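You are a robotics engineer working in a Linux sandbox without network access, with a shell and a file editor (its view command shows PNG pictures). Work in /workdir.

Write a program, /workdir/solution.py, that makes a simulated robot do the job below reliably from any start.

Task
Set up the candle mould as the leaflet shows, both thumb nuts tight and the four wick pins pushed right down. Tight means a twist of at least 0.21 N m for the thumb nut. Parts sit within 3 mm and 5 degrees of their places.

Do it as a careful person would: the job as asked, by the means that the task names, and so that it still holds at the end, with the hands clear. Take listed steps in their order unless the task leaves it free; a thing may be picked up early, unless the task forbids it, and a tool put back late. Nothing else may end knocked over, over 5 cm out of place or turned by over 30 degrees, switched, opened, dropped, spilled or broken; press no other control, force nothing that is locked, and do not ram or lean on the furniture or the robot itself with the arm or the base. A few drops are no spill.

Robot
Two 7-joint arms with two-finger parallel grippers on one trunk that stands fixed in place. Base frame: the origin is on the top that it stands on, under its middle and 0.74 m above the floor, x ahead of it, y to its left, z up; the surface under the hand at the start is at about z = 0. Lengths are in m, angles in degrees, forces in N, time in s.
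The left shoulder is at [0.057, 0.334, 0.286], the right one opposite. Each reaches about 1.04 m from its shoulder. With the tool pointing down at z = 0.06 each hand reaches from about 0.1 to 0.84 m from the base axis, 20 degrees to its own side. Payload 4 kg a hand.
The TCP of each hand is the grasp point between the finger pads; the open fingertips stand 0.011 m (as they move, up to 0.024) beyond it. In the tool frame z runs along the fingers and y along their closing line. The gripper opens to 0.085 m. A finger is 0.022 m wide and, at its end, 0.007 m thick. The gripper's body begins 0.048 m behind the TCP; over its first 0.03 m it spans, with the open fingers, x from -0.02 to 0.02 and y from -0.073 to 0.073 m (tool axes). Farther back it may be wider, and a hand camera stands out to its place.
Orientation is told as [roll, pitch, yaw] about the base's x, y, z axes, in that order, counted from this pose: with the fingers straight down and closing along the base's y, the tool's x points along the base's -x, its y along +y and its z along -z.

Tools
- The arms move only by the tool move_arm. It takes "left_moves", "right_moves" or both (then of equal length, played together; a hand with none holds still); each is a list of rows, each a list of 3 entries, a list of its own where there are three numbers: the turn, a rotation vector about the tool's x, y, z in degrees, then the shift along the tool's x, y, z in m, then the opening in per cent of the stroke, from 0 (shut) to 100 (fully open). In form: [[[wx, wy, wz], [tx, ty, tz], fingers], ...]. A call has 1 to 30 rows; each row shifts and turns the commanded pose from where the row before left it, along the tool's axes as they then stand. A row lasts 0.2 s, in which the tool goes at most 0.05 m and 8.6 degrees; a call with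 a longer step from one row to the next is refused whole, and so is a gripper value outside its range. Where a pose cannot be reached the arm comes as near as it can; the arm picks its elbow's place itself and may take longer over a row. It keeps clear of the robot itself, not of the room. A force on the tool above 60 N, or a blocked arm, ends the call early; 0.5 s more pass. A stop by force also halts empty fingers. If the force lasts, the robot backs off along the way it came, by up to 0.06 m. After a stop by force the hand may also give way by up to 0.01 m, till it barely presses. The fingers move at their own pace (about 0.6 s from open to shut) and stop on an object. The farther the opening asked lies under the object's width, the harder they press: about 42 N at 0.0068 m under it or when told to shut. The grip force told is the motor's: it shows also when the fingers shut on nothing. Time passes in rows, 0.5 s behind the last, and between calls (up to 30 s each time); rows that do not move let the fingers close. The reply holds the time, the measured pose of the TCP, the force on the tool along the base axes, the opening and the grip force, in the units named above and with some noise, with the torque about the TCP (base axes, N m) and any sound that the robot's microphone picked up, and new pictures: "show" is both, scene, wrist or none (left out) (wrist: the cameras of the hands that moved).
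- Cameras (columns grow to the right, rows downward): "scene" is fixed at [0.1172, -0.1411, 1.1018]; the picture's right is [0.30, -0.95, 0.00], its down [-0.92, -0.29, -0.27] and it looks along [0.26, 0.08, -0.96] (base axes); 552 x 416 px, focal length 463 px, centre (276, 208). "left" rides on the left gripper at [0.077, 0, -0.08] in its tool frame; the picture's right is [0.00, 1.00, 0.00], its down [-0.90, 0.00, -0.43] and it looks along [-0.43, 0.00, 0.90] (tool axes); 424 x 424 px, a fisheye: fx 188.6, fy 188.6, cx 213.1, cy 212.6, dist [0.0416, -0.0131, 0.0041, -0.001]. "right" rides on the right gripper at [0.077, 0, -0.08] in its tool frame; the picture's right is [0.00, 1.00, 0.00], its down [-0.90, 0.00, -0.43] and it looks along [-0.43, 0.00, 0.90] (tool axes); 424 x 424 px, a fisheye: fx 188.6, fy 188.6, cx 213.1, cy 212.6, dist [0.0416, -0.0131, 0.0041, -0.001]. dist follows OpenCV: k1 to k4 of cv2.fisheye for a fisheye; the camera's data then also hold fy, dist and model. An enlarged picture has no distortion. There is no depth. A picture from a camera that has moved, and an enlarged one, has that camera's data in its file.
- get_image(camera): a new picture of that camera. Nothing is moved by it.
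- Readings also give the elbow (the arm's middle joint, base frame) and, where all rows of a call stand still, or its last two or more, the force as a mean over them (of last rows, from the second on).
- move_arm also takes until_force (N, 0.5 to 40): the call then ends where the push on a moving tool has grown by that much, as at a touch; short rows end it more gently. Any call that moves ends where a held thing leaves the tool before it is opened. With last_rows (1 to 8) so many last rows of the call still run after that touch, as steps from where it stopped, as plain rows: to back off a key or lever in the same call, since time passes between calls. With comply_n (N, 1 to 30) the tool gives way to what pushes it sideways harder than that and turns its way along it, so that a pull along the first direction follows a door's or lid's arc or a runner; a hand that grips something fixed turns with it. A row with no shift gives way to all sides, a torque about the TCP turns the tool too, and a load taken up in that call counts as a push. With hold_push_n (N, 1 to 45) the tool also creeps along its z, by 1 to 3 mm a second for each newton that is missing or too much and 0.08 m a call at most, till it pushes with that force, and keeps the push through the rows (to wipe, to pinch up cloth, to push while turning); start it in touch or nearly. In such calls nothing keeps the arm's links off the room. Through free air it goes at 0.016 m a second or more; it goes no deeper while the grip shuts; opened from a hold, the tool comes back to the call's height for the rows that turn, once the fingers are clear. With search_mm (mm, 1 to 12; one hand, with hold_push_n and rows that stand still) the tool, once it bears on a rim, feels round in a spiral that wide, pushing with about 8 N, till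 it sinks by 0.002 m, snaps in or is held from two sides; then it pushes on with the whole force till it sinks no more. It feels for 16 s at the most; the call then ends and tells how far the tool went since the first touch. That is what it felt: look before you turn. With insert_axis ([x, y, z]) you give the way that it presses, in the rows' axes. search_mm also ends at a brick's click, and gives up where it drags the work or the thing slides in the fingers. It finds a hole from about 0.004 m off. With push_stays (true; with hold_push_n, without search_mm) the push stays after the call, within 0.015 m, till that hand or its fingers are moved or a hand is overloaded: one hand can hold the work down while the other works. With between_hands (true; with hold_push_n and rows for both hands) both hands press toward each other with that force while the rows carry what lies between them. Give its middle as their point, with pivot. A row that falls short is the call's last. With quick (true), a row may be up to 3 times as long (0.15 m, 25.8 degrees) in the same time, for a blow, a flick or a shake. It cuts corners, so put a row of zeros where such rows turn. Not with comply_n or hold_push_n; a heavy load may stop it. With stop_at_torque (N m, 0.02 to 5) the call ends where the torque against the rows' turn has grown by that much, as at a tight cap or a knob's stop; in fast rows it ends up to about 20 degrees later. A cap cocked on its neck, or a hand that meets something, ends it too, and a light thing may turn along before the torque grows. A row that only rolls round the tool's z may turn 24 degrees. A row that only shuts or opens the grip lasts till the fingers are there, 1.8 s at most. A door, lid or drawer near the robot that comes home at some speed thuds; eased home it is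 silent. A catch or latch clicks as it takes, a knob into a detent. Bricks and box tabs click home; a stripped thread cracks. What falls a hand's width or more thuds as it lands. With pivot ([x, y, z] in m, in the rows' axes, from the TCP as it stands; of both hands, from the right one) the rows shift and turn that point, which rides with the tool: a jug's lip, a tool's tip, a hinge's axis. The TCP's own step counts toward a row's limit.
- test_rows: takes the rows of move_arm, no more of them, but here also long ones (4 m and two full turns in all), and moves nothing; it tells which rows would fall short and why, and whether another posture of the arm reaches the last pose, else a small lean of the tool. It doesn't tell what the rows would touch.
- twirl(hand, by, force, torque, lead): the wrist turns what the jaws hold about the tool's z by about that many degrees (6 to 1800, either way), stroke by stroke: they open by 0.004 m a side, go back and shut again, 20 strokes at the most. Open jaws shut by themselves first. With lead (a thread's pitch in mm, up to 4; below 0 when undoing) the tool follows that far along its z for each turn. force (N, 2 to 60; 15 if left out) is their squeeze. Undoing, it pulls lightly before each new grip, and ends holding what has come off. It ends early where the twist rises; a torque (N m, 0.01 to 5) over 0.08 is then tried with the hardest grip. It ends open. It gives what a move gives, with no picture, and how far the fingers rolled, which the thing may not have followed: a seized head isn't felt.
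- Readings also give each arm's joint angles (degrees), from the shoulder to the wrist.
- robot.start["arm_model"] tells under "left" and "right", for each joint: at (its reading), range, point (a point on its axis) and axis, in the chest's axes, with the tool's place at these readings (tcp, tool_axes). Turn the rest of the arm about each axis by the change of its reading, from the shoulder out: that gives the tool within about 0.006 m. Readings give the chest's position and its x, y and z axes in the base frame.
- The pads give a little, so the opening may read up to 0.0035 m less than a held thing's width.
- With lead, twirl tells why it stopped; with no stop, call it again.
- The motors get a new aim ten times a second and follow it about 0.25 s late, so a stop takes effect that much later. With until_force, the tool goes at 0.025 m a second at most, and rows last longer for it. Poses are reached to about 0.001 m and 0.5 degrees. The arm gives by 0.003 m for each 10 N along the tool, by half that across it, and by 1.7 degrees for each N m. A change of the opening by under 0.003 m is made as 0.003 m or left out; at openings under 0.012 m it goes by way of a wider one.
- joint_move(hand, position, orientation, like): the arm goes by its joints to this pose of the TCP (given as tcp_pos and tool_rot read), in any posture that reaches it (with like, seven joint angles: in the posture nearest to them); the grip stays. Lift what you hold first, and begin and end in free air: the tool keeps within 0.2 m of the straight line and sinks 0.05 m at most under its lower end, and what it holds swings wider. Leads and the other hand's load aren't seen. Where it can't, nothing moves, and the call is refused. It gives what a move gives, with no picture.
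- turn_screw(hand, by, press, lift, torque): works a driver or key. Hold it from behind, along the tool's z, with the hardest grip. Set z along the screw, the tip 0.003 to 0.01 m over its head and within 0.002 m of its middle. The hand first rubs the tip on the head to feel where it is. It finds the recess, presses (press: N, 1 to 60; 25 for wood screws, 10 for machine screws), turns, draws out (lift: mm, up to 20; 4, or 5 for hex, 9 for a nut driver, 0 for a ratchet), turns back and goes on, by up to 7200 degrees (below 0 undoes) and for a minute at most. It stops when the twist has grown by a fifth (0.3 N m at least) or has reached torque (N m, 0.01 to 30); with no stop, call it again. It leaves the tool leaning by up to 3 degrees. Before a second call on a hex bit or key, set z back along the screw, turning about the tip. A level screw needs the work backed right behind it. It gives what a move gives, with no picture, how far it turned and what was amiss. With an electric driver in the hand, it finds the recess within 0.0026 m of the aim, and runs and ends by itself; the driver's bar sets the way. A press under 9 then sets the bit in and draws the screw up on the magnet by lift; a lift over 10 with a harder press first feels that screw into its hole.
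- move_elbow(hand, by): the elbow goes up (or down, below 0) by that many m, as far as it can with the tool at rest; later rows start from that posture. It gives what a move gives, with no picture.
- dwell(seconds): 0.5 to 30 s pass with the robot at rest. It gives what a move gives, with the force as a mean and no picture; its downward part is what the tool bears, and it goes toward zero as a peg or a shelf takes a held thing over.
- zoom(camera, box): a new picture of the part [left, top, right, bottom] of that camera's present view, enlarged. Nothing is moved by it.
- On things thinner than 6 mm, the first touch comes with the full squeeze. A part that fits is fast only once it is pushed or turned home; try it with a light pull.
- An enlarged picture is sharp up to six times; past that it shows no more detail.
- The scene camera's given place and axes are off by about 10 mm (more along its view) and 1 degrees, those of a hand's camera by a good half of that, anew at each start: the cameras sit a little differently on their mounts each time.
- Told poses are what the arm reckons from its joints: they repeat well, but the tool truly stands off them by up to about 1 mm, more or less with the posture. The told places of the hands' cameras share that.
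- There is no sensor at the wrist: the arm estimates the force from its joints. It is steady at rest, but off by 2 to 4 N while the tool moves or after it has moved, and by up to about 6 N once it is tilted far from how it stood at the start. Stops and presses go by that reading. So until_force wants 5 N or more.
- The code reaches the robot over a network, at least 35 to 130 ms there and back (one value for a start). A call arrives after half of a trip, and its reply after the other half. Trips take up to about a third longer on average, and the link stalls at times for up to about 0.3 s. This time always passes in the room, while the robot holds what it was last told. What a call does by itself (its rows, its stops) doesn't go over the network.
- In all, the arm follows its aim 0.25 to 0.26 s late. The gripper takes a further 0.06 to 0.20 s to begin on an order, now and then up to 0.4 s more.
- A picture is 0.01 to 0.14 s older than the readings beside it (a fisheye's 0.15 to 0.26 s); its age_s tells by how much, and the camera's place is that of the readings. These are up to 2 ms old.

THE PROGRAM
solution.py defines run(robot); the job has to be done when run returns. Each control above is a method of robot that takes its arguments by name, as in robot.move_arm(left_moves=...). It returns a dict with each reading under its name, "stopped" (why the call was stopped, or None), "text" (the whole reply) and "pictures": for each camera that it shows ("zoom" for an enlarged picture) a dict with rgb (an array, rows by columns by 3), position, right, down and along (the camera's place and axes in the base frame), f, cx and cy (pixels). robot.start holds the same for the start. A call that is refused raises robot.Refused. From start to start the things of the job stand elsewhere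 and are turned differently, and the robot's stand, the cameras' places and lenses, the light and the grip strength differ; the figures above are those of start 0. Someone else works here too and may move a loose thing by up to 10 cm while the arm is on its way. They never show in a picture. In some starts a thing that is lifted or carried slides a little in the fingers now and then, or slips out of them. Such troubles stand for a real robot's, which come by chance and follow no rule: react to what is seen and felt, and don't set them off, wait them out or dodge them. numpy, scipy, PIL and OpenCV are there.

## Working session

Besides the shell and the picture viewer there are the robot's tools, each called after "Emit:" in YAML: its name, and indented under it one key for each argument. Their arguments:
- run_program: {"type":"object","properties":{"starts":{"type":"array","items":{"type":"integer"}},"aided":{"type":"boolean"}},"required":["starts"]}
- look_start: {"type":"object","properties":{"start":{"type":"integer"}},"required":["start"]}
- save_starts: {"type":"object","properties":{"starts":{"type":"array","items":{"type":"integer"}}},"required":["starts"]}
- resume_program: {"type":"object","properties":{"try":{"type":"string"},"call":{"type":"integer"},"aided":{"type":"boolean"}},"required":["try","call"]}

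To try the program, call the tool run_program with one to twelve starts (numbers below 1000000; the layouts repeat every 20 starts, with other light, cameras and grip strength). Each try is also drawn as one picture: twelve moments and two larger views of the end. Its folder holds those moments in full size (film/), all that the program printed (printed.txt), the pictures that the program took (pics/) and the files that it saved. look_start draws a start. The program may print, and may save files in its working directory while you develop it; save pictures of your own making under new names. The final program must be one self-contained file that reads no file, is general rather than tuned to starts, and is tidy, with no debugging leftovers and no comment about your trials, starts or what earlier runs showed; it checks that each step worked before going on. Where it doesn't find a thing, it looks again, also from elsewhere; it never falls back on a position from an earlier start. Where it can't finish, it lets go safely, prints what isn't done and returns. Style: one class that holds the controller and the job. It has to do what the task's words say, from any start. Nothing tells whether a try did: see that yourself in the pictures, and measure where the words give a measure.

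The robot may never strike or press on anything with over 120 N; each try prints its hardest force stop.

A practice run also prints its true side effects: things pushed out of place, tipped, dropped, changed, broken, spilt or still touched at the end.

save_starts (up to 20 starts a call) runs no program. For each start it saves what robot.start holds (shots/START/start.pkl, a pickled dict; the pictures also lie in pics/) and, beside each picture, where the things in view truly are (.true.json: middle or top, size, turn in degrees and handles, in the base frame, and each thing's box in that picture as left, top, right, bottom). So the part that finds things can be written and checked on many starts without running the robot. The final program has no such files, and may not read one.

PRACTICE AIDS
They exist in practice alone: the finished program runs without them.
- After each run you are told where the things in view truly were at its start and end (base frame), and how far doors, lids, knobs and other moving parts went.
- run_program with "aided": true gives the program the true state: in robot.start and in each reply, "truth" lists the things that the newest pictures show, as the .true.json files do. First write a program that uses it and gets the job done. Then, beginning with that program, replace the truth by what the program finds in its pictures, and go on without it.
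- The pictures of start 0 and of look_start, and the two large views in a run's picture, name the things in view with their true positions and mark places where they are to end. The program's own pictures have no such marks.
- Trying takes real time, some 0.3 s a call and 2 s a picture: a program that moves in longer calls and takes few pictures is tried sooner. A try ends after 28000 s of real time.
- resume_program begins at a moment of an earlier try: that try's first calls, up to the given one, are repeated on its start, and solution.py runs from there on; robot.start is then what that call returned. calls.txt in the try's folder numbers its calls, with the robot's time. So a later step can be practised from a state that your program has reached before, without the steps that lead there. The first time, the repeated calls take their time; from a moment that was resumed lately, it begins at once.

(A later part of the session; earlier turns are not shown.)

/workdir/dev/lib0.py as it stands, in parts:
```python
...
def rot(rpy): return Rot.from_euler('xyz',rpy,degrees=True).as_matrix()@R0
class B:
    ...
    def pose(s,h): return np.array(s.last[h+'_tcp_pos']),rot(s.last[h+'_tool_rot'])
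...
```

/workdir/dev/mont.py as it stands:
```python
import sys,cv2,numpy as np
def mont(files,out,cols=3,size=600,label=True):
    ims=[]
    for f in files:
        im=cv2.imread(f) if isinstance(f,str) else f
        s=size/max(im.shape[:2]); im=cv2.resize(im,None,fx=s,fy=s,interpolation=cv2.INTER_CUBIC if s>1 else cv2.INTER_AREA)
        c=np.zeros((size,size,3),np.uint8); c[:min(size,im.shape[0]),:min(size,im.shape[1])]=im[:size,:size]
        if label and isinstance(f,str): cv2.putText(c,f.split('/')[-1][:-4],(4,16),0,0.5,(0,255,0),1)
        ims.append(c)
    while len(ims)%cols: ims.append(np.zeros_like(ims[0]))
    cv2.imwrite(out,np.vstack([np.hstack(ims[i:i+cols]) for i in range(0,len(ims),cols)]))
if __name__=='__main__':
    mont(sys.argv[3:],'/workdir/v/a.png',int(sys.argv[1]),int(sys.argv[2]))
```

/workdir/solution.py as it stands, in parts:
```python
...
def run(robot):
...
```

View /workdir/v/a.png

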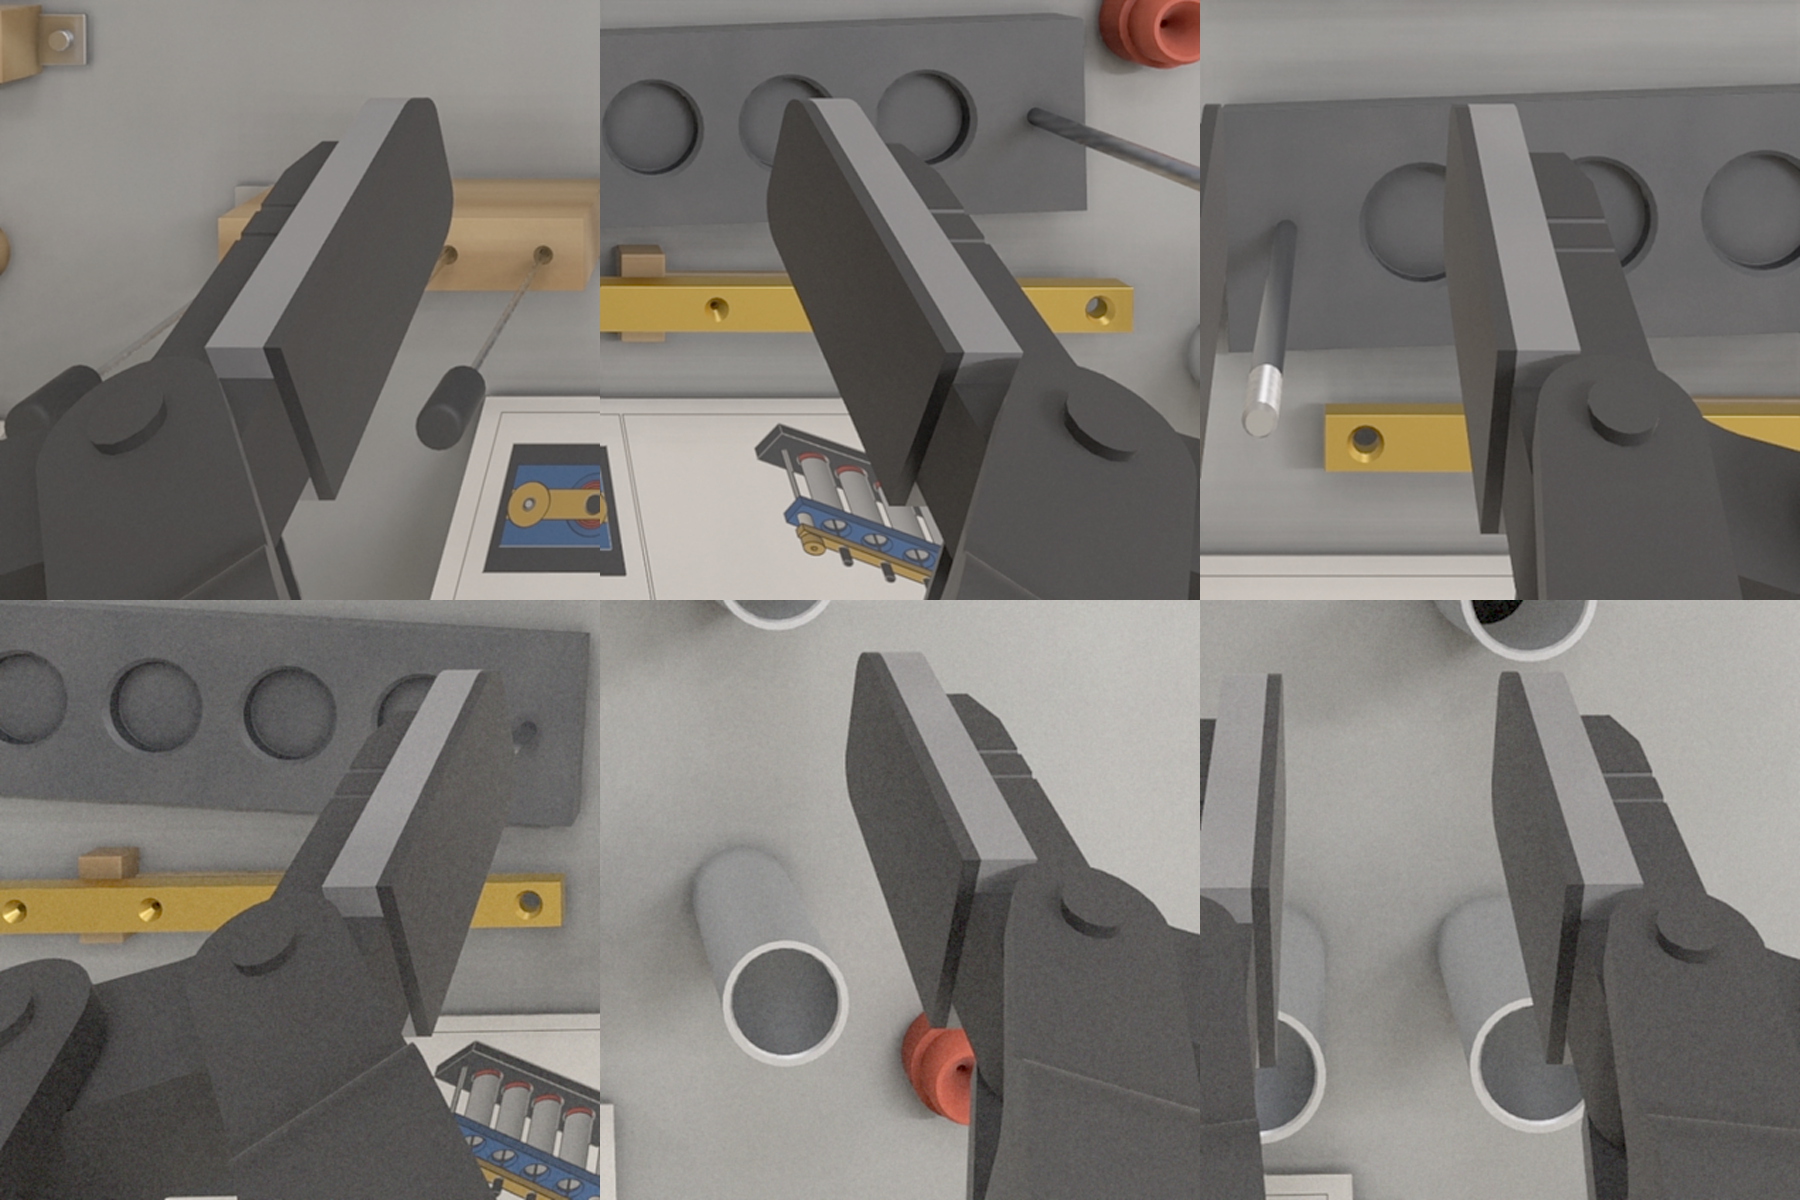

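```bash
cd /workdir
cat > dev/vis.py <<'E'
import numpy as np, cv2
from types import SimpleNamespace as Bag
from scipy.spatial.transform import Rotation
MM=0.001
def turn(v): return Rotation.from_rotvec(v).as_matrix()
def frame(R=None,p=(0,0,0)):
    T=np.eye(4); T[:3,3]=p
    if R is not None: T[:3,:3]=R
    return T
def apply(T,P): return P@T[:3,:3].T+T[:3,3]
inv=np.linalg.inv
def make_view(pic,fix=np.eye(4)):
    T=frame(np.column_stack([pic['right'],pic['down'],pic['along']]),pic['position'])
    U,_,V=np.linalg.svd(T[:3,:3]); T[:3,:3]=U@V
    v=Bag(T=T@fix,told=T,f=pic['f'],c=np.array([pic['cx'],pic['cy']])-0.5,dist=pic.get('dist') if pic.get('model')=='fisheye' else None,rgb=pic['rgb'])
    im=cv2.GaussianBlur(pic['rgb'].astype(np.float32),(0,0),1.0)
    v.gx=cv2.Sobel(im,cv2.CV_32F,1,0,scale=1/8); v.gy=cv2.Sobel(im,cv2.CV_32F,0,1,scale=1/8)
    v.noise=max(0.25,float(np.median(np.sqrt((v.gx**2+v.gy**2).sum(2)))))
    return v
def project(v,P):
    d=(P-v.T[:3,3])@v.T[:3,:3]
    if v.dist is None:
        return v.c+v.f*d[...,:2]/np.maximum(d[...,2:],1e-4)
    r=np.hypot(d[...,0],d[...,1])+1e-12; a=np.arctan2(r,d[...,2])
    return v.c+d[...,:2]*(v.f*a*np.polyval(list(v.dist[::-1])+[1],a*a)/r)[...,None]
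def sample(im,uv):
    m=uv.reshape(-1,2).astype(np.float32); n=len(m); pad=-n%512
    m=np.pad(m,((0,pad),(0,0))).reshape(-1,512,2)
    out=cv2.remap(im,m,None,cv2.INTER_LINEAR)
    return out.reshape((-1,)+im.shape[2:])[:n].reshape(uv.shape[:-1]+im.shape[2:])
def segment(a,b,step=2.):
    a,b=np.array(a,float),np.array(b,float); L=np.linalg.norm(b-a); n=max(2,int(L/step))
    return np.hstack([a+(b-a)*((np.arange(n)+.5)/n)[:,None],np.tile((b-a)/L,(n,1))])
def circle(x,z,r):
    a=np.linspace(0,2*np.pi,int(20+2.5*r),endpoint=False); c,s=np.cos(a),np.sin(a)
    return np.column_stack([x+r*c,r*s,z+0*a,-s,c,0*a])
def shape(box=None,solids=(),holes=(),lines=()):
    S=Bag(box=box,solids=[(x,np.array(p,float)) for x,p in solids],holes=[(x,np.array(p,float)) for x,p in holes])
    E=[segment(a,b,1.) for a,b in lines]
    for x,p in S.solids+S.holes: E+=[circle(x,z,r) for z,r in p]
    if box:
        a,b,h=box[0]/2,box[1]/2,box[2]
        cs=[(-a,-b),(a,-b),(a,b),(-a,b)]
        for i in range(4):
            E+=[segment(cs[i]+(z,),cs[i-1]+(z,),3.) for z in(0,h)]+[segment(cs[i]+(0,),cs[i]+(h,),3.)]
    S.ids=np.concatenate([np.full(len(e),i) for i,e in enumerate(E)])
    S.edges=np.vstack(E)
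    return S
def inside(S,P):
    x,y,z=P[...,0],P[...,1],P[...,2]
    m=np.zeros(x.shape,bool)
    if S.box: m=(abs(x)<S.box[0]/2-.05)&(abs(y)<S.box[1]/2-.05)&(z>.05)&(z<S.box[2]-.05)
    for cx,p in S.solids: m|=(np.hypot(x-cx,y)<np.interp(z,p[:,0],p[:,1],0,0)-.1)
    for cx,p in S.holes: m&=(np.hypot(x-cx,y)>np.interp(z,p[:,0],p[:,1],0,0)+.1)|(z<p[0,0])
    return m
STEPS=np.concatenate([[.4,.8,1.4],np.arange(2,70,2.)])
def outline(S,pose,v):
    eye=apply(inv(pose),v.T[:3,3])/MM
    E=[S.edges]; ids=[S.ids]
    for x,p in S.solids:
        d=np.hypot(eye[0]-x,eye[1]); az=np.arctan2(eye[1],eye[0]-x)
        for (z0,r0),(z1,r1) in zip(p,p[1:]):
            if abs(r0-r1)<.3 and z1-z0>3 and d>r0*1.05:
                for s in(-1,1):
                    a=az+s*np.arccos(r0/d); q=(x+r0*np.cos(a),r0*np.sin(a))
                    E.append(segment(q+(z0,),q+(z1,),1. if z1-z0<30 else 2.)); ids.append(np.full(len(E[-1]),-len(E)))
    E=np.vstack(E); ids=np.concatenate(ids)
    ray=eye-E[:,:3]; ray/=np.linalg.norm(ray,axis=1)[:,None]
    ok=~inside(S,E[:,None,:3]+ray[:,None]*STEPS[:,None]).any(1)
    ok&=np.abs((ray*E[:,3:]).sum(1))<.98
    uv=project(v,apply(pose,E[:,:3]*MM))
    ok&=(uv>3).all(1)&(uv<np.array(v.rgb.shape[1::-1])-4).all(1)
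    return E[ok,:3]*MM,E[ok,3:],ids[ok]
def image_edges(v,pose,P,D):
    X=apply(pose,P); uv=project(v,X)
    t=project(v,X+1e-4*D@pose[:3,:3].T)-uv; t/=np.linalg.norm(t,axis=1)[:,None]+1e-12
    return X,uv,t,np.column_stack([-t[:,1],t[:,0]])
def find_edges(v,uv,t,n,reach):
    k=int(np.ceil(reach))+1; o=np.arange(-k,k+1.)
    q=uv[:,None,None]+o[None,:,None,None]*n[:,None,None]+np.array([-1.5,0,1.5])[None,None,:,None]*t[:,None,None]
    gx,gy=sample(v.gx,q).mean(2),sample(v.gy,q).mean(2)
    gn=gx*n[:,None,:1]+gy*n[:,None,1:]; gt=gx*t[:,None,:1]+gy*t[:,None,1:]
    g=np.sqrt((gn**2).sum(2)); a,b,c=g[:,:-2],g[:,1:-1],g[:,2:]
    peak=(b>=a)&(b>c)&(b>1.6*v.noise)&(b>2*np.sqrt((gt**2).sum(2))[:,1:-1])
    score=peak*np.sqrt(b)*np.exp(-2*(o[1:-1]/k)**2)
    j=score.argmax(1); i=np.arange(len(j)); a,b,c=a[i,j],b[i,j],c[i,j]
    off=o[1:-1][j]+np.clip(.5*(a-c)/(a-2*b+c-1e-9),-.5,.5)
    return off,peak[i,j]*b**2/(b**2+(3*v.noise)**2)
def moved(pose,F,d):
    return F@frame(turn(d[3:]),d[:3])@inv(F)@pose
def jac(v,X,F):
    uv=project(v,X); J=np.stack([(project(v,X+1e-5*e)-uv)/1e-5 for e in F[:3,:3].T],-1)
    arm=(X-F[:3,3])@F[:3,:3]
    return np.concatenate([J,np.cross(arm[:,None],J)],-1)
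def field(v,blur):
    xx,yy,xy=[(a*b).sum(2) for a,b in((v.gx,v.gx),(v.gy,v.gy),(v.gx,v.gy))]
    e=xx+yy+(3*v.noise)**2
    return cv2.GaussianBlur(np.dstack([(xx-yy)/e,2*xy/e]),(0,0),blur)
def search(S,pose,views,F,span,step):
    grid=np.stack(np.meshgrid(*[np.arange(-int(s/d),int(s/d)+1)*d for s,d in zip(span,step)],indexing='ij'),-1).reshape(-1,6)
    total=np.zeros(len(grid))
    for v in views:
        P,D,_=outline(S,pose,v)
        if not len(P): continue
        k=len(P)//200+1; X,uv,t,n=image_edges(v,pose,P[::k],D[::k]); J=jac(v,X,F)
        px=np.median(np.abs(J[:,:,:3]).max((1,2)))*step[0]
        f=sample(field(v,max(.5,px*.5)),uv[None]+np.einsum('nij,kj->kni',J,grid))
        total+=(f[...,0]*(n[:,0]**2-n[:,1]**2)+f[...,1]*2*n[:,0]*n[:,1]).sum(1)
    return moved(pose,F,grid[total.argmax()])
def fit(S,pose,views,F,sigma,reaches=(2,1.2,.6,.4),prior=None):
    sigma=np.asarray(sigma,float); prior=pose if prior is None else prior
    D0=inv(F)@pose@inv(prior)@F; d=np.concatenate([D0[:3,3],Rotation.from_matrix(D0[:3,:3]).as_rotvec()])
    for reach in reaches:
        A,b,W,info=[],[],[],[]
        Fc=frame(F[:3,:3],apply(F,d[:3]))
        for v in views:
            P,D,ids=outline(S,pose,v)
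            if not len(P): continue
            X,uv,t,n=image_edges(v,pose,P,D)
            J=jac(v,X,Fc); px=np.median(np.linalg.norm(J[:,:,:3],axis=2).mean(1))*MM
            r=max(2.,reach*px)
            off,w=find_edges(v,uv,t,n,r)
            A.append(np.einsum('ni,nij->nj',n,J)); b.append(off); W.append(np.column_stack([w,np.full(len(w),r/4)])); info.append((v,uv,n,off,w,ids,px))
        if not A: return Bag(pose=pose,match=0,count=0,rms=9,info=[])
        A,b,W=np.vstack(A),np.concatenate(b),np.vstack(W); x=np.zeros(6)
        for i in range(8):
            e=b-A@x; w=W[:,0]/(1+(e/(W[:,1]*max(1,3-i)))**2)/4
            H=A.T@(A*w[:,None])+np.diag(sigma**-2)
            x=np.linalg.solve(H,A.T@(w*b)-d/sigma**2)
        d=d+x; pose=moved(pose,Fc,x)
    e=b-A@x; good=(W[:,0]>0)&(abs(e)<2*W[:,1])
    return Bag(pose=pose,match=good.mean(),count=int(good.sum()),rms=np.sqrt(np.mean(e[good]**2)),d=d,std=np.sqrt(np.diag(inv(H))),info=info)
def draw(S,pose,v,k=2,gamma=.7):
    im=cv2.resize(((v.rgb[:,:,::-1]/255.)**gamma*255).astype(np.uint8),None,fx=k,fy=k,interpolation=cv2.INTER_CUBIC)
    P,D,_=outline(S,pose,v)
    if len(P):
        X,uv,t,n=image_edges(v,pose,P,D); off,w=find_edges(v,uv,t,n,2.)
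        for u,o,ww in zip(uv,off,w):
            cv2.circle(im,tuple(int(a) for a in ((u+.5)*k-.5)*16),20,(0,255,0) if ww>0 and abs(o)<1 else (0,0,255),-1,cv2.LINE_AA,4)
    return im
def tip(w): return 11+np.sqrt(57.5**2-(w/2-5.6)**2)-44
def pads(w,z0=0,x0=11,t1=1.3,t2=7,L=37.5,dy=0):
    z=tip(w)+z0; b=z-L; lines=[]
    for s in(-1,1):
        y=[s*(w/2+dy+t) for t in(0,t1,t2)]
        lines+=[((x0,yy,b+1),(x0,yy,z-6)) for yy in y]
        lines+=[((-x0,y[0],b+1),(-x0,y[0],z-6)),((x0,y[1],b),(x0,y[2],b)),((x0-1,y[0],b),(1-x0,y[0],b)),((5,y[0],z),(-5,y[0],z))]
    return shape(lines=lines)
E
cat > dev/t1.py <<'E'
import sys,pickle; sys.path.insert(0,'/workdir/dev')
from vis import *
from lib0 import rot
from mont import mont
np.set_printoptions(precision=3,suppress=True,linewidth=170)
ims=[]
for run in('005_start3','005_start14'):
  for h in('right','left'):
    for op in(100,60,30):
        vs=[]
        for s in(-1,1):
            pic,last=pickle.load(open(f'/workdir/runs/{run}/{h}_f{op}_{s}.pkl','rb')); vs.append(make_view(pic))
        T=frame(rot(last[h+'_tool_rot']),last[h+'_tcp_pos']); S=pads(last[h+'_width']*1000)
        if op==100 and run[-1]=='3': print((inv(T)@vs[0].T))
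        Fc=frame(vs[0].T[:3,:3],T[:3,3])
        p=search(S,T,vs,Fc,[.012,.012,.012,0,0,0],[.001,.001,.002,1,1,1])
        r=fit(S,p,vs,T,[.01,.01,.01,.02,.02,.02],(1.2,.8,.5,.3,.3),prior=T)
        print(run,h,op,r.d[:3]*1000,np.degrees(r.d[3:]),'match %.2f rms %.2f'%(r.match,r.rms),r.std[:3]*1000,np.degrees(r.std[3:]))
        if op==100: ims+=[draw(S,r.pose,v) for v in vs]
mont(ims[:2]+ims[-2:],'/workdir/v/a.png',2,760)
E
python3 dev/t1.py
```

```text
[[-0.    -0.903 -0.429  0.077]
 [ 1.    -0.001  0.001  0.001]
 [-0.001 -0.429  0.903 -0.08 ]
 [ 0.     0.     0.     1.   ]]
005_start3 right 100 [-0.252  1.975 -1.486] [-0.241  0.456  0.072] match 0.50 rms 0.11 [0.091 0.048 0.054] [0.135 0.238 0.154]
005_start3 right 60 [-0.104  1.973 -1.693] [-0.218  0.417  0.078] match 0.60 rms 0.12 [0.084 0.025 0.089] [0.109 0.293 0.123]
005_start3 right 30 [-0.107  1.956 -1.635] [-0.208  0.38   0.102] match 0.56 rms 0.18 [0.147 0.023 0.18 ] [0.107 0.473 0.124]
[[-0.    -0.903 -0.43   0.077]
 [ 1.    -0.     0.001  0.   ]
 [-0.001 -0.43   0.903 -0.081]
 [ 0.     0.     0.     1.   ]]
005_start3 left 100 [ 3.256  8.031 -2.816] [-0.654 -0.261  0.232] match 0.42 rms 0.43 [0.1   0.059 0.073] [0.193 0.303 0.187]
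005_start3 left 60 [ 3.577  7.458 -2.277] [-0.515  0.142 -0.682] match 0.59 rms 0.22 [0.082 0.026 0.09 ] [0.112 0.29  0.123]
005_start3 left 30 [ 3.919  7.433 -2.385] [-0.489  0.664 -0.619] match 0.64 rms 0.38 [0.134 0.018 0.159] [0.083 0.419 0.108]
005_start14 right 100 [ 1.326  4.082 -1.452] [-0.391 -0.245 -0.184] match 0.67 rms 0.52 [0.086 0.054 0.065] [0.152 0.243 0.17 ]
005_start14 right 60 [ 1.391  4.088 -1.566] [-0.287 -0.109 -0.112] match 0.70 rms 0.51 [0.092 0.029 0.1  ] [0.118 0.315 0.132]
005_start14 right 30 [ 1.11   4.086 -1.355] [-0.287 -0.114 -0.134] match 0.57 rms 0.33 [0.15  0.02  0.171] [0.092 0.475 0.116]
005_start14 left 100 [-0.524  7.304  4.471] [ 0.294 -0.168 -0.379] match 0.59 rms 0.41 [0.104 0.052 0.083] [0.169 0.288 0.172]
005_start14 left 60 [-0.433  7.321  4.328] [ 0.377 -0.101 -0.32 ] match 0.63 rms 0.33 [0.102 0.029 0.117] [0.123 0.349 0.14 ]
005_start14 left 30 [-0.527  7.311  4.466] [ 0.396  0.003 -0.241] match 0.53 rms 0.27 [0.172 0.02  0.186] [0.094 0.5   0.123]
```

View /workdir/v/a.png

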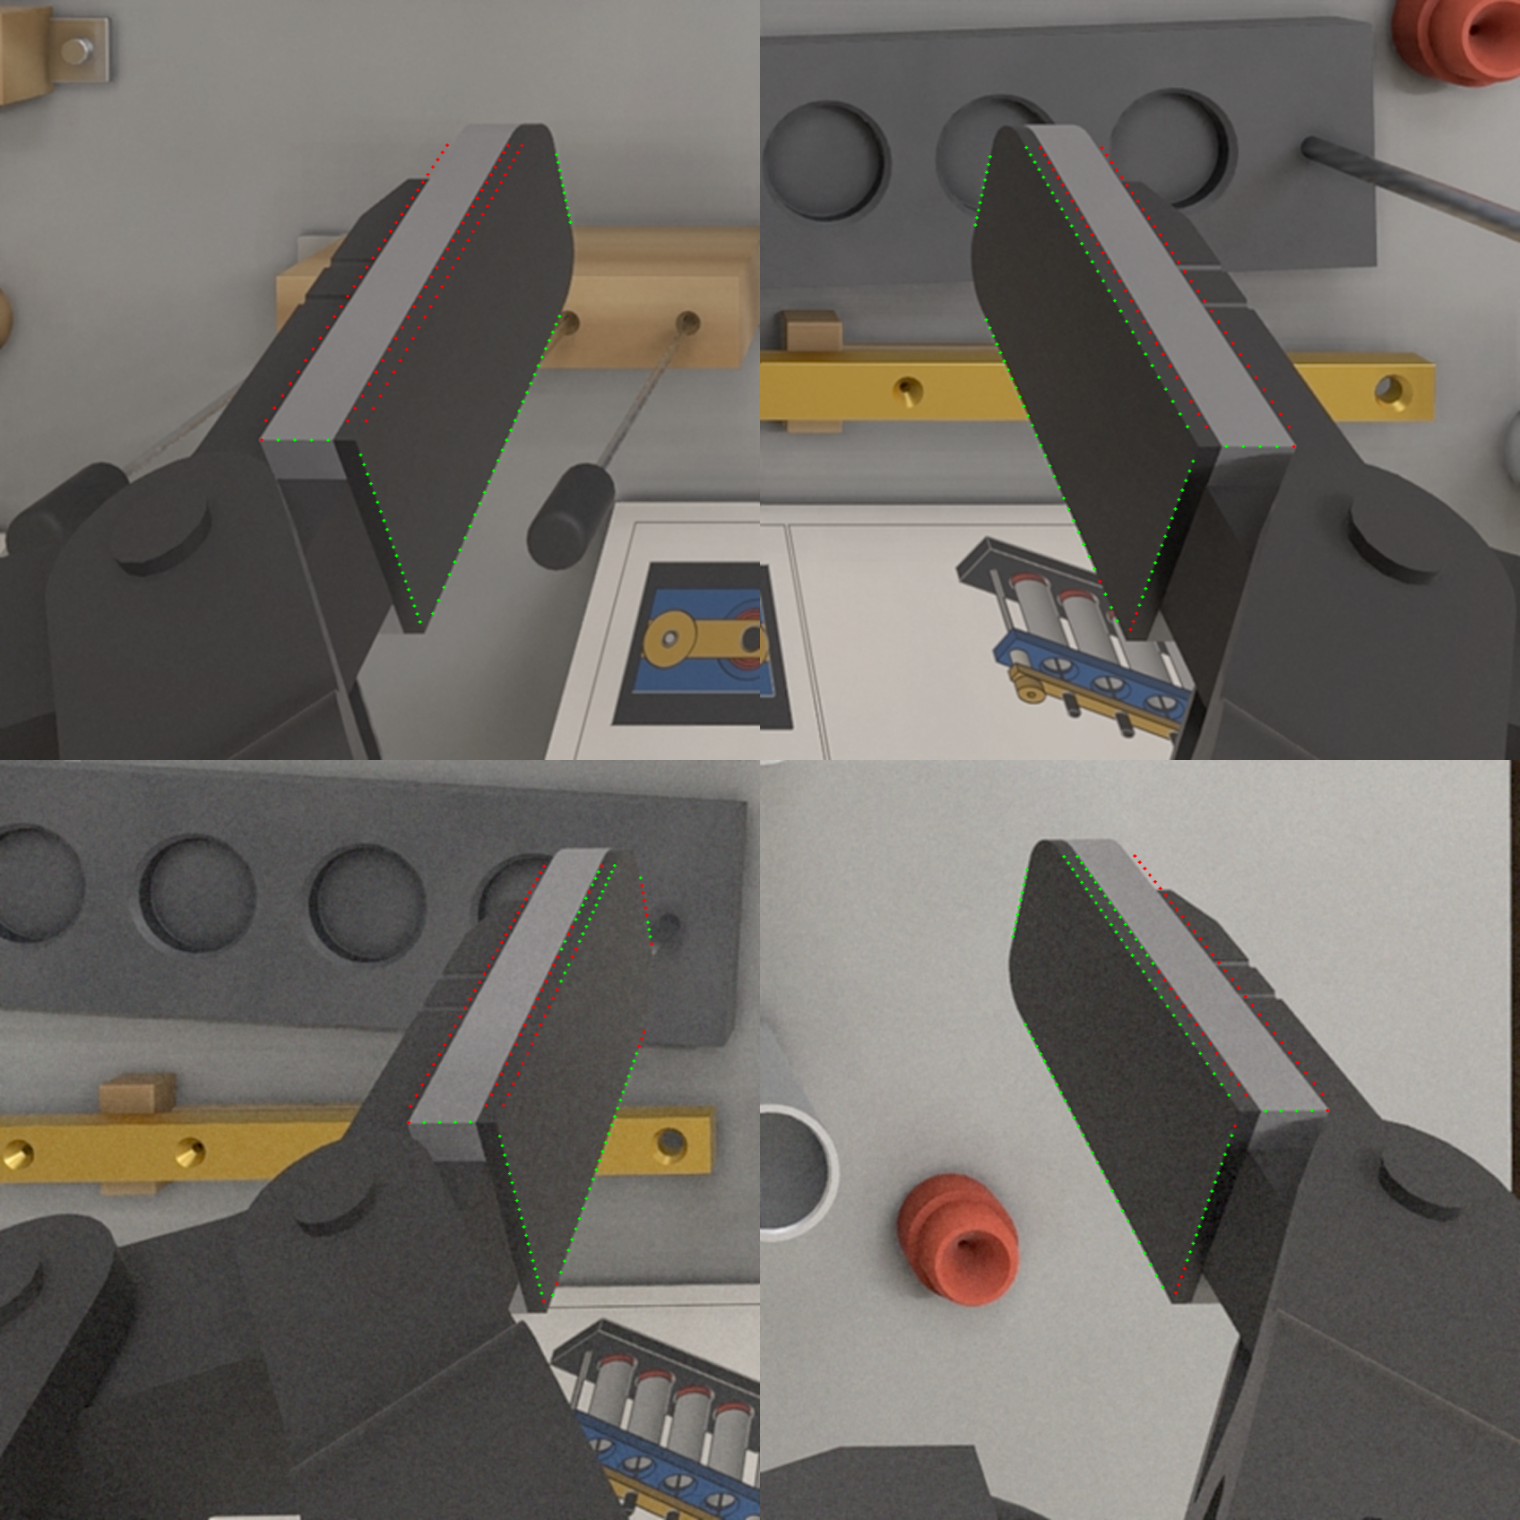

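```bash
cd /workdir; python3 - <<'E'
s=open('dev/vis.py').read()
s=s.replace("def outline(S,pose,v):","def outline(S,pose,v,raw=False):")
s=s.replace("    ray=eye-E[:,:3]","    if raw==1: return E\n    ray=eye-E[:,:3]")
s=s.replace("    return E[ok,:3]*MM","    if raw==2: return ok\n    return E[ok,:3]*MM")
s=s.replace("n=max(2,int(L/step))","n=max(2,int(L/step+.37))").replace("int(20+2.5*r)","int(20.37+2.5*r)")
open('dev/vis.py','w').write(s)
E
cat > dev/ba.py <<'E'
# offline joint fit: items=[(deps, fn(params)->(shape,pose,fix), view)]
from vis import *
def ba(par,items,prior,reaches=(1.5,1,.6,.4,.3),verbose=True):
    keys=list(par); p0=dict(par)
    for reach in reaches:
        A,b,W=[],[],[]
        for deps,fn,v in items:
            S,pose,fix=fn(par); v.T=v.told@fix
            ok=outline(S,pose,v,2); E=outline(S,pose,v,1)[ok]
            if len(E)<5: continue
            X,uv,t,n=image_edges(v,pose,E[:,:3]*MM,E[:,3:])
            px=v.f/np.median((X-v.T[:3,3])@v.T[:3,2])*MM; r=max(2.,reach*px)
            off,w=find_edges(v,uv,t,n,r); J=np.zeros((len(off),len(keys)))
            for k in deps:
                if k not in par: continue
                q=dict(par); q[k]+=1e-3; S2,pose2,fix2=fn(q); v.T=v.told@fix2
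                E2=outline(S2,pose2,v,1)
                if len(E2)!=len(ok): continue
                J[:,keys.index(k)]=((project(v,apply(pose2,E2[ok,:3]*MM))-uv)*n).sum(1)/1e-3
            v.T=v.told@fix
            A.append(J);b.append(off);W.append(np.column_stack([w,np.full(len(w),r/4)]))
        A,b,W=np.vstack(A),np.concatenate(b),np.vstack(W); x=np.zeros(len(keys))
        sg=np.array([prior(k) for k in keys]); d=np.array([par[k]-p0[k] for k in keys])
        for i in range(8):
            e=b-A@x; w=W[:,0]/(1+(e/(W[:,1]*max(1,3-i)))**2)/4
            H=A.T@(A*w[:,None])+np.diag(sg**-2.); x=np.linalg.solve(H,A.T@(w*b)-d/sg**2)
        for k,dx in zip(keys,x): par[k]+=dx
        e=b-A@x; g=(W[:,0]>0)&(abs(e)<2*W[:,1])
        if verbose: print('reach',reach,'match %.2f rms %.2f'%(g.mean(),np.sqrt(np.mean(e[g]**2))))
    return par,dict(zip(keys,np.sqrt(np.diag(inv(H)))))
def six(p,name): return np.array([p[f'{name}.{i}'] for i in range(6)])
def T6(a): return frame(turn(np.radians(a[3:])),a[:3]*MM)
def setsix(p,name,T):
    for i,x in enumerate(np.concatenate([T[:3,3]/MM,np.degrees(Rotation.from_matrix(T[:3,:3]).as_rotvec())])): p[f'{name}.{i}']=x
def k6(name): return [f'{name}.{i}' for i in range(6)]
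E
cat > dev/t2.py <<'E'
import sys,pickle,glob; sys.path.insert(0,'/workdir/dev')
from ba import *
from lib0 import rot
from mont import mont
np.set_printoptions(precision=2,suppress=True,linewidth=170)
par=dict(z0=0,x0=11,t1=1.4,t2=6.6,L=37.5,dy=0, bl=320,bw=85,bh=16,p1=30,p2=90,rr=22.5,rr2=20.5,rd=2,rf=6,rx=137.5,rh=166.5,rod=4,
  al=305,aw=20,ah=10,a1=30,a2=90,ax=137.5,ar1=5.2,ar2=6.3,ar3=4.5,pl=305,pw=54,ph=13,q1=30,q2=90,qx=137.5,qr=21,qr2=16,qd=5,qs=6,qs2=4.5)
PK='z0 x0 t1 t2 L dy'.split(); BK='bl bw bh p1 p2 rr rr2 rd rf rx rh rod'.split(); AK='al aw ah a1 a2 ax ar1 ar2 ar3'.split(); QK='pl pw ph q1 q2 qx qr qr2 qd qs qs2'.split()
def base(p): return shape((p['bl'],p['bw'],p['bh']),[(s*p['rx'],[(p['bh'],p['rod']),(p['rh']-1,p['rod']),(p['rh'],3.2)]) for s in(-1,1)],
   [(s*x,[(p['bh']-p['rf'],p['rr2']),(p['bh']-p['rd'],p['rr2']),(p['bh'],p['rr'])]) for s in(-1,1) for x in(p['p1'],p['p2'])])
def bar(p): return shape((p['al'],p['aw'],p['ah']),[],[(s*x,[(0,1.9),(p['ah']-4,1.9),(p['ah'],p['ar1'])]) for s in(-1,1) for x in(p['a1'],p['a2'])]+[(s*p['ax'],[(0,p['ar3']),(p['ah']-p['ar2']+p['ar3'],p['ar3']),(p['ah'],p['ar2'])]) for s in(-1,1)])
def plate(p): return shape((p['pl'],p['pw'],p['ph']),[],[(s*x,[(p['ph']-p['qd'],p['qr2']),(p['ph'],p['qr'])]) for s in(-1,1) for x in(p['q1'],p['q2'])]+[(s*p['qx'],[(p['ph']-p['qs']+p['qs2'],p['qs2']),(p['ph'],p['qs'])]) for s in(-1,1)])
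items=[]; names=[]
for run in('005_start3','005_start14'):
  D=f'/workdir/runs/{run}/'
  for h in('right','left'):
    c=run+h
    for op in(60,100,30):
        L=[pickle.load(open(D+f'{h}_f{op}_{s}.pkl','rb')) for s in(-1,1)]; last=L[0][1]; vs=[make_view(l[0]) for l in L]
        T=frame(rot(last[h+'_tool_rot']),last[h+'_tcp_pos']); w=last[h+'_width']*1000
        if op==60:
            S=pads(w,t1=1.4,t2=6.6)
            p=search(S,T,vs,frame(vs[0].T[:3,:3],T[:3,3]),[.012,.012,.012,0,0,0],[.001,.001,.002,1,1,1])
            r=fit(S,p,vs,T,[.01,.01,.01,.02,.02,.02],(1.2,.8,.5,.3,.3),prior=T)
            setsix(par,c,inv(vs[0].told)@T@inv(r.pose)@vs[0].told)
        CT=frame(np.array([[0,-.9022,-.4312],[1,0,0],[0,-.4312,.9022]]),[.077,0,-.08])
        for v in vs: items.append((PK+k6(c),lambda p,T=T,w=w,c=c:(pads(w,*[p[k] for k in PK]),T,T6(six(p,c))),v)); names.append(c+'pad')
    if c=='005_start3left': continue
    for nm,tn,fn,K in(('base','mould base',base,BK),('bar','pin guide bar',bar,AK),('plate','pouring plate',plate,QK)):
        o=run+nm
        for f in sorted(glob.glob(D+f'{h}_{nm}*.pkl')):
            if run=='005_start3' and int(f[-5])>3 or run=='005_start14' and h=='right' and int(f[-5])>3: continue
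            pic,last=pickle.load(open(f,'rb')); v=make_view(pic,T6(six(par,c)))
            if o+'.0' not in par:
                t=[t for t in last['truth'] if t['name']==tn][0]
                P=frame(turn([0,0,np.radians(t['yaw'])]),t['centre'][:2]+[t['foot_top_z'][0]])
                P=search(fn(par),P,[v],P,[.005,.005,0,0,0,.02],[.001,.001,1,1,1,.005]); setsix(par,o,P); print(o,t['centre'],t['yaw'])
            items.append((K+k6(c)+k6(o),lambda p,fn=fn,c=c,o=o:(fn(p),T6(six(p,o)),T6(six(p,c))),v)); names.append(f.split('/')[-1]+run)
def prior(k):
    if 'base.' in k and k[-1] in '234' : return 0.2 if k[-1]=='2' else 0.1
    return 3.
print({c:six(par,c) for c in('005_start3right','005_start14right','005_start14left')})
par,sd=ba(par,items,prior,(3,2,1.5,1,1,.7,.5))
print({k:round(float(v),2) for k,v in par.items() if '.' not in k})
for k in par:
    if k.endswith('.0'): print(k,six(par,k[:-2]))
ims=[]
for i in [j for j,n in enumerate(names) if n in('right_baseA0.pkl005_start14','right_barB2.pkl005_start14','right_plateA0.pkl005_start14','right_baseB3.pkl005_start14')]:
    S,P,fx=items[i][1](par); items[i][2].T=items[i][2].told@fx; ims.append(draw(S,P,items[i][2]))
mont(ims,'/workdir/v/a.png',2,800)
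pickle.dump(par,open('/workdir/dev/par1.pkl','wb'))
E
time python3 dev/t2.py
```

```text
005_start3base [0.395, -0.078, 0.083] -88.0
005_start3bar [0.475, -0.05, 0.017] -90.0
005_start3plate [0.275, -0.098, 0.019] -88.0
005_start14base [0.388, -0.049, 0.083] 86.0
005_start14bar [0.475, -0.05, 0.017] -90.0
005_start14plate [0.255, -0.05, 0.019] -90.0
{'005_start3right': array([-1.78, -1.62,  1.78, -0.45, -0.17, -0.17]), '005_start14right': array([-3.48,  1.06,  1.75,  0.32, -0.34, -0.01]), '005_start14left': array([-7.41,  1.73, -4.2 ,  0.18,  0.19,  0.46])}
reach 3 match 0.84 rms 1.28
reach 2 match 0.85 rms 0.95
reach 1.5 match 0.85 rms 0.63
reach 1 match 0.82 rms 0.47
reach 1 match 0.82 rms 0.47
reach 0.7 match 0.81 rms 0.44
reach 0.5 match 0.80 rms 0.44
{'z0': 0.42, 'x0': 10.99, 't1': 1.57, 't2': 6.63, 'L': 37.37, 'dy': 0.07, 'bl': 319.16, 'bw': 84.58, 'bh': 20.49, 'p1': 30.09, 'p2': 89.59, 'rr': 22.25, 'rr2': 23.02, 'rd': 8.5, 'rf': 8.6, 'rx': 137.44, 'rh': 167.35, 'rod': 3.71, 'al': 303.11, 'aw': 19.67, 'ah': 2.01, 'a1': 29.89, 'a2': 89.61, 'ax': 137.38, 'ar1': 5.25, 'ar2': 6.48, 'ar3': 4.5, 'pl': 305.79, 'pw': 53.8, 'ph': 13.39, 'q1': 30.1, 'q2': 90.3, 'qx': 138.48, 'qr': 20.87, 'qr2': 15.79, 'qd': 5.32, 'qs': 6.35, 'qs2': 4.4}
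005_start3right.0 [-2.21 -1.93  1.98 -0.31  0.09 -0.13]
005_start3base.0 [395.17 -76.88   0.25   0.02   0.09 -87.76]
005_start3bar.0 [474.41 -49.08  21.65   0.83  -0.76 -89.95]
005_start3plate.0 [274.37 -97.13  10.71  -0.17   0.33 -88.22]
005_start3left.0 [-5.9   1.41  3.58 -0.24 -0.74  0.42]
005_start14right.0 [-3.34  1.14  1.57  0.57 -0.39  0.11]
005_start14base.0 [387.3  -48.93  -0.22   0.14   0.04  85.89]
005_start14bar.0 [474.45 -49.94  21.     0.77  -0.64 -90.06]
005_start14plate.0 [254.41 -49.43  10.24  -0.33   0.44 -90.11]
005_start14left.0 [-7.51  1.57 -4.18  0.31  0.23  0.48]
real	1m1.513s
user	1m2.945s
sys	0m2.354s
```

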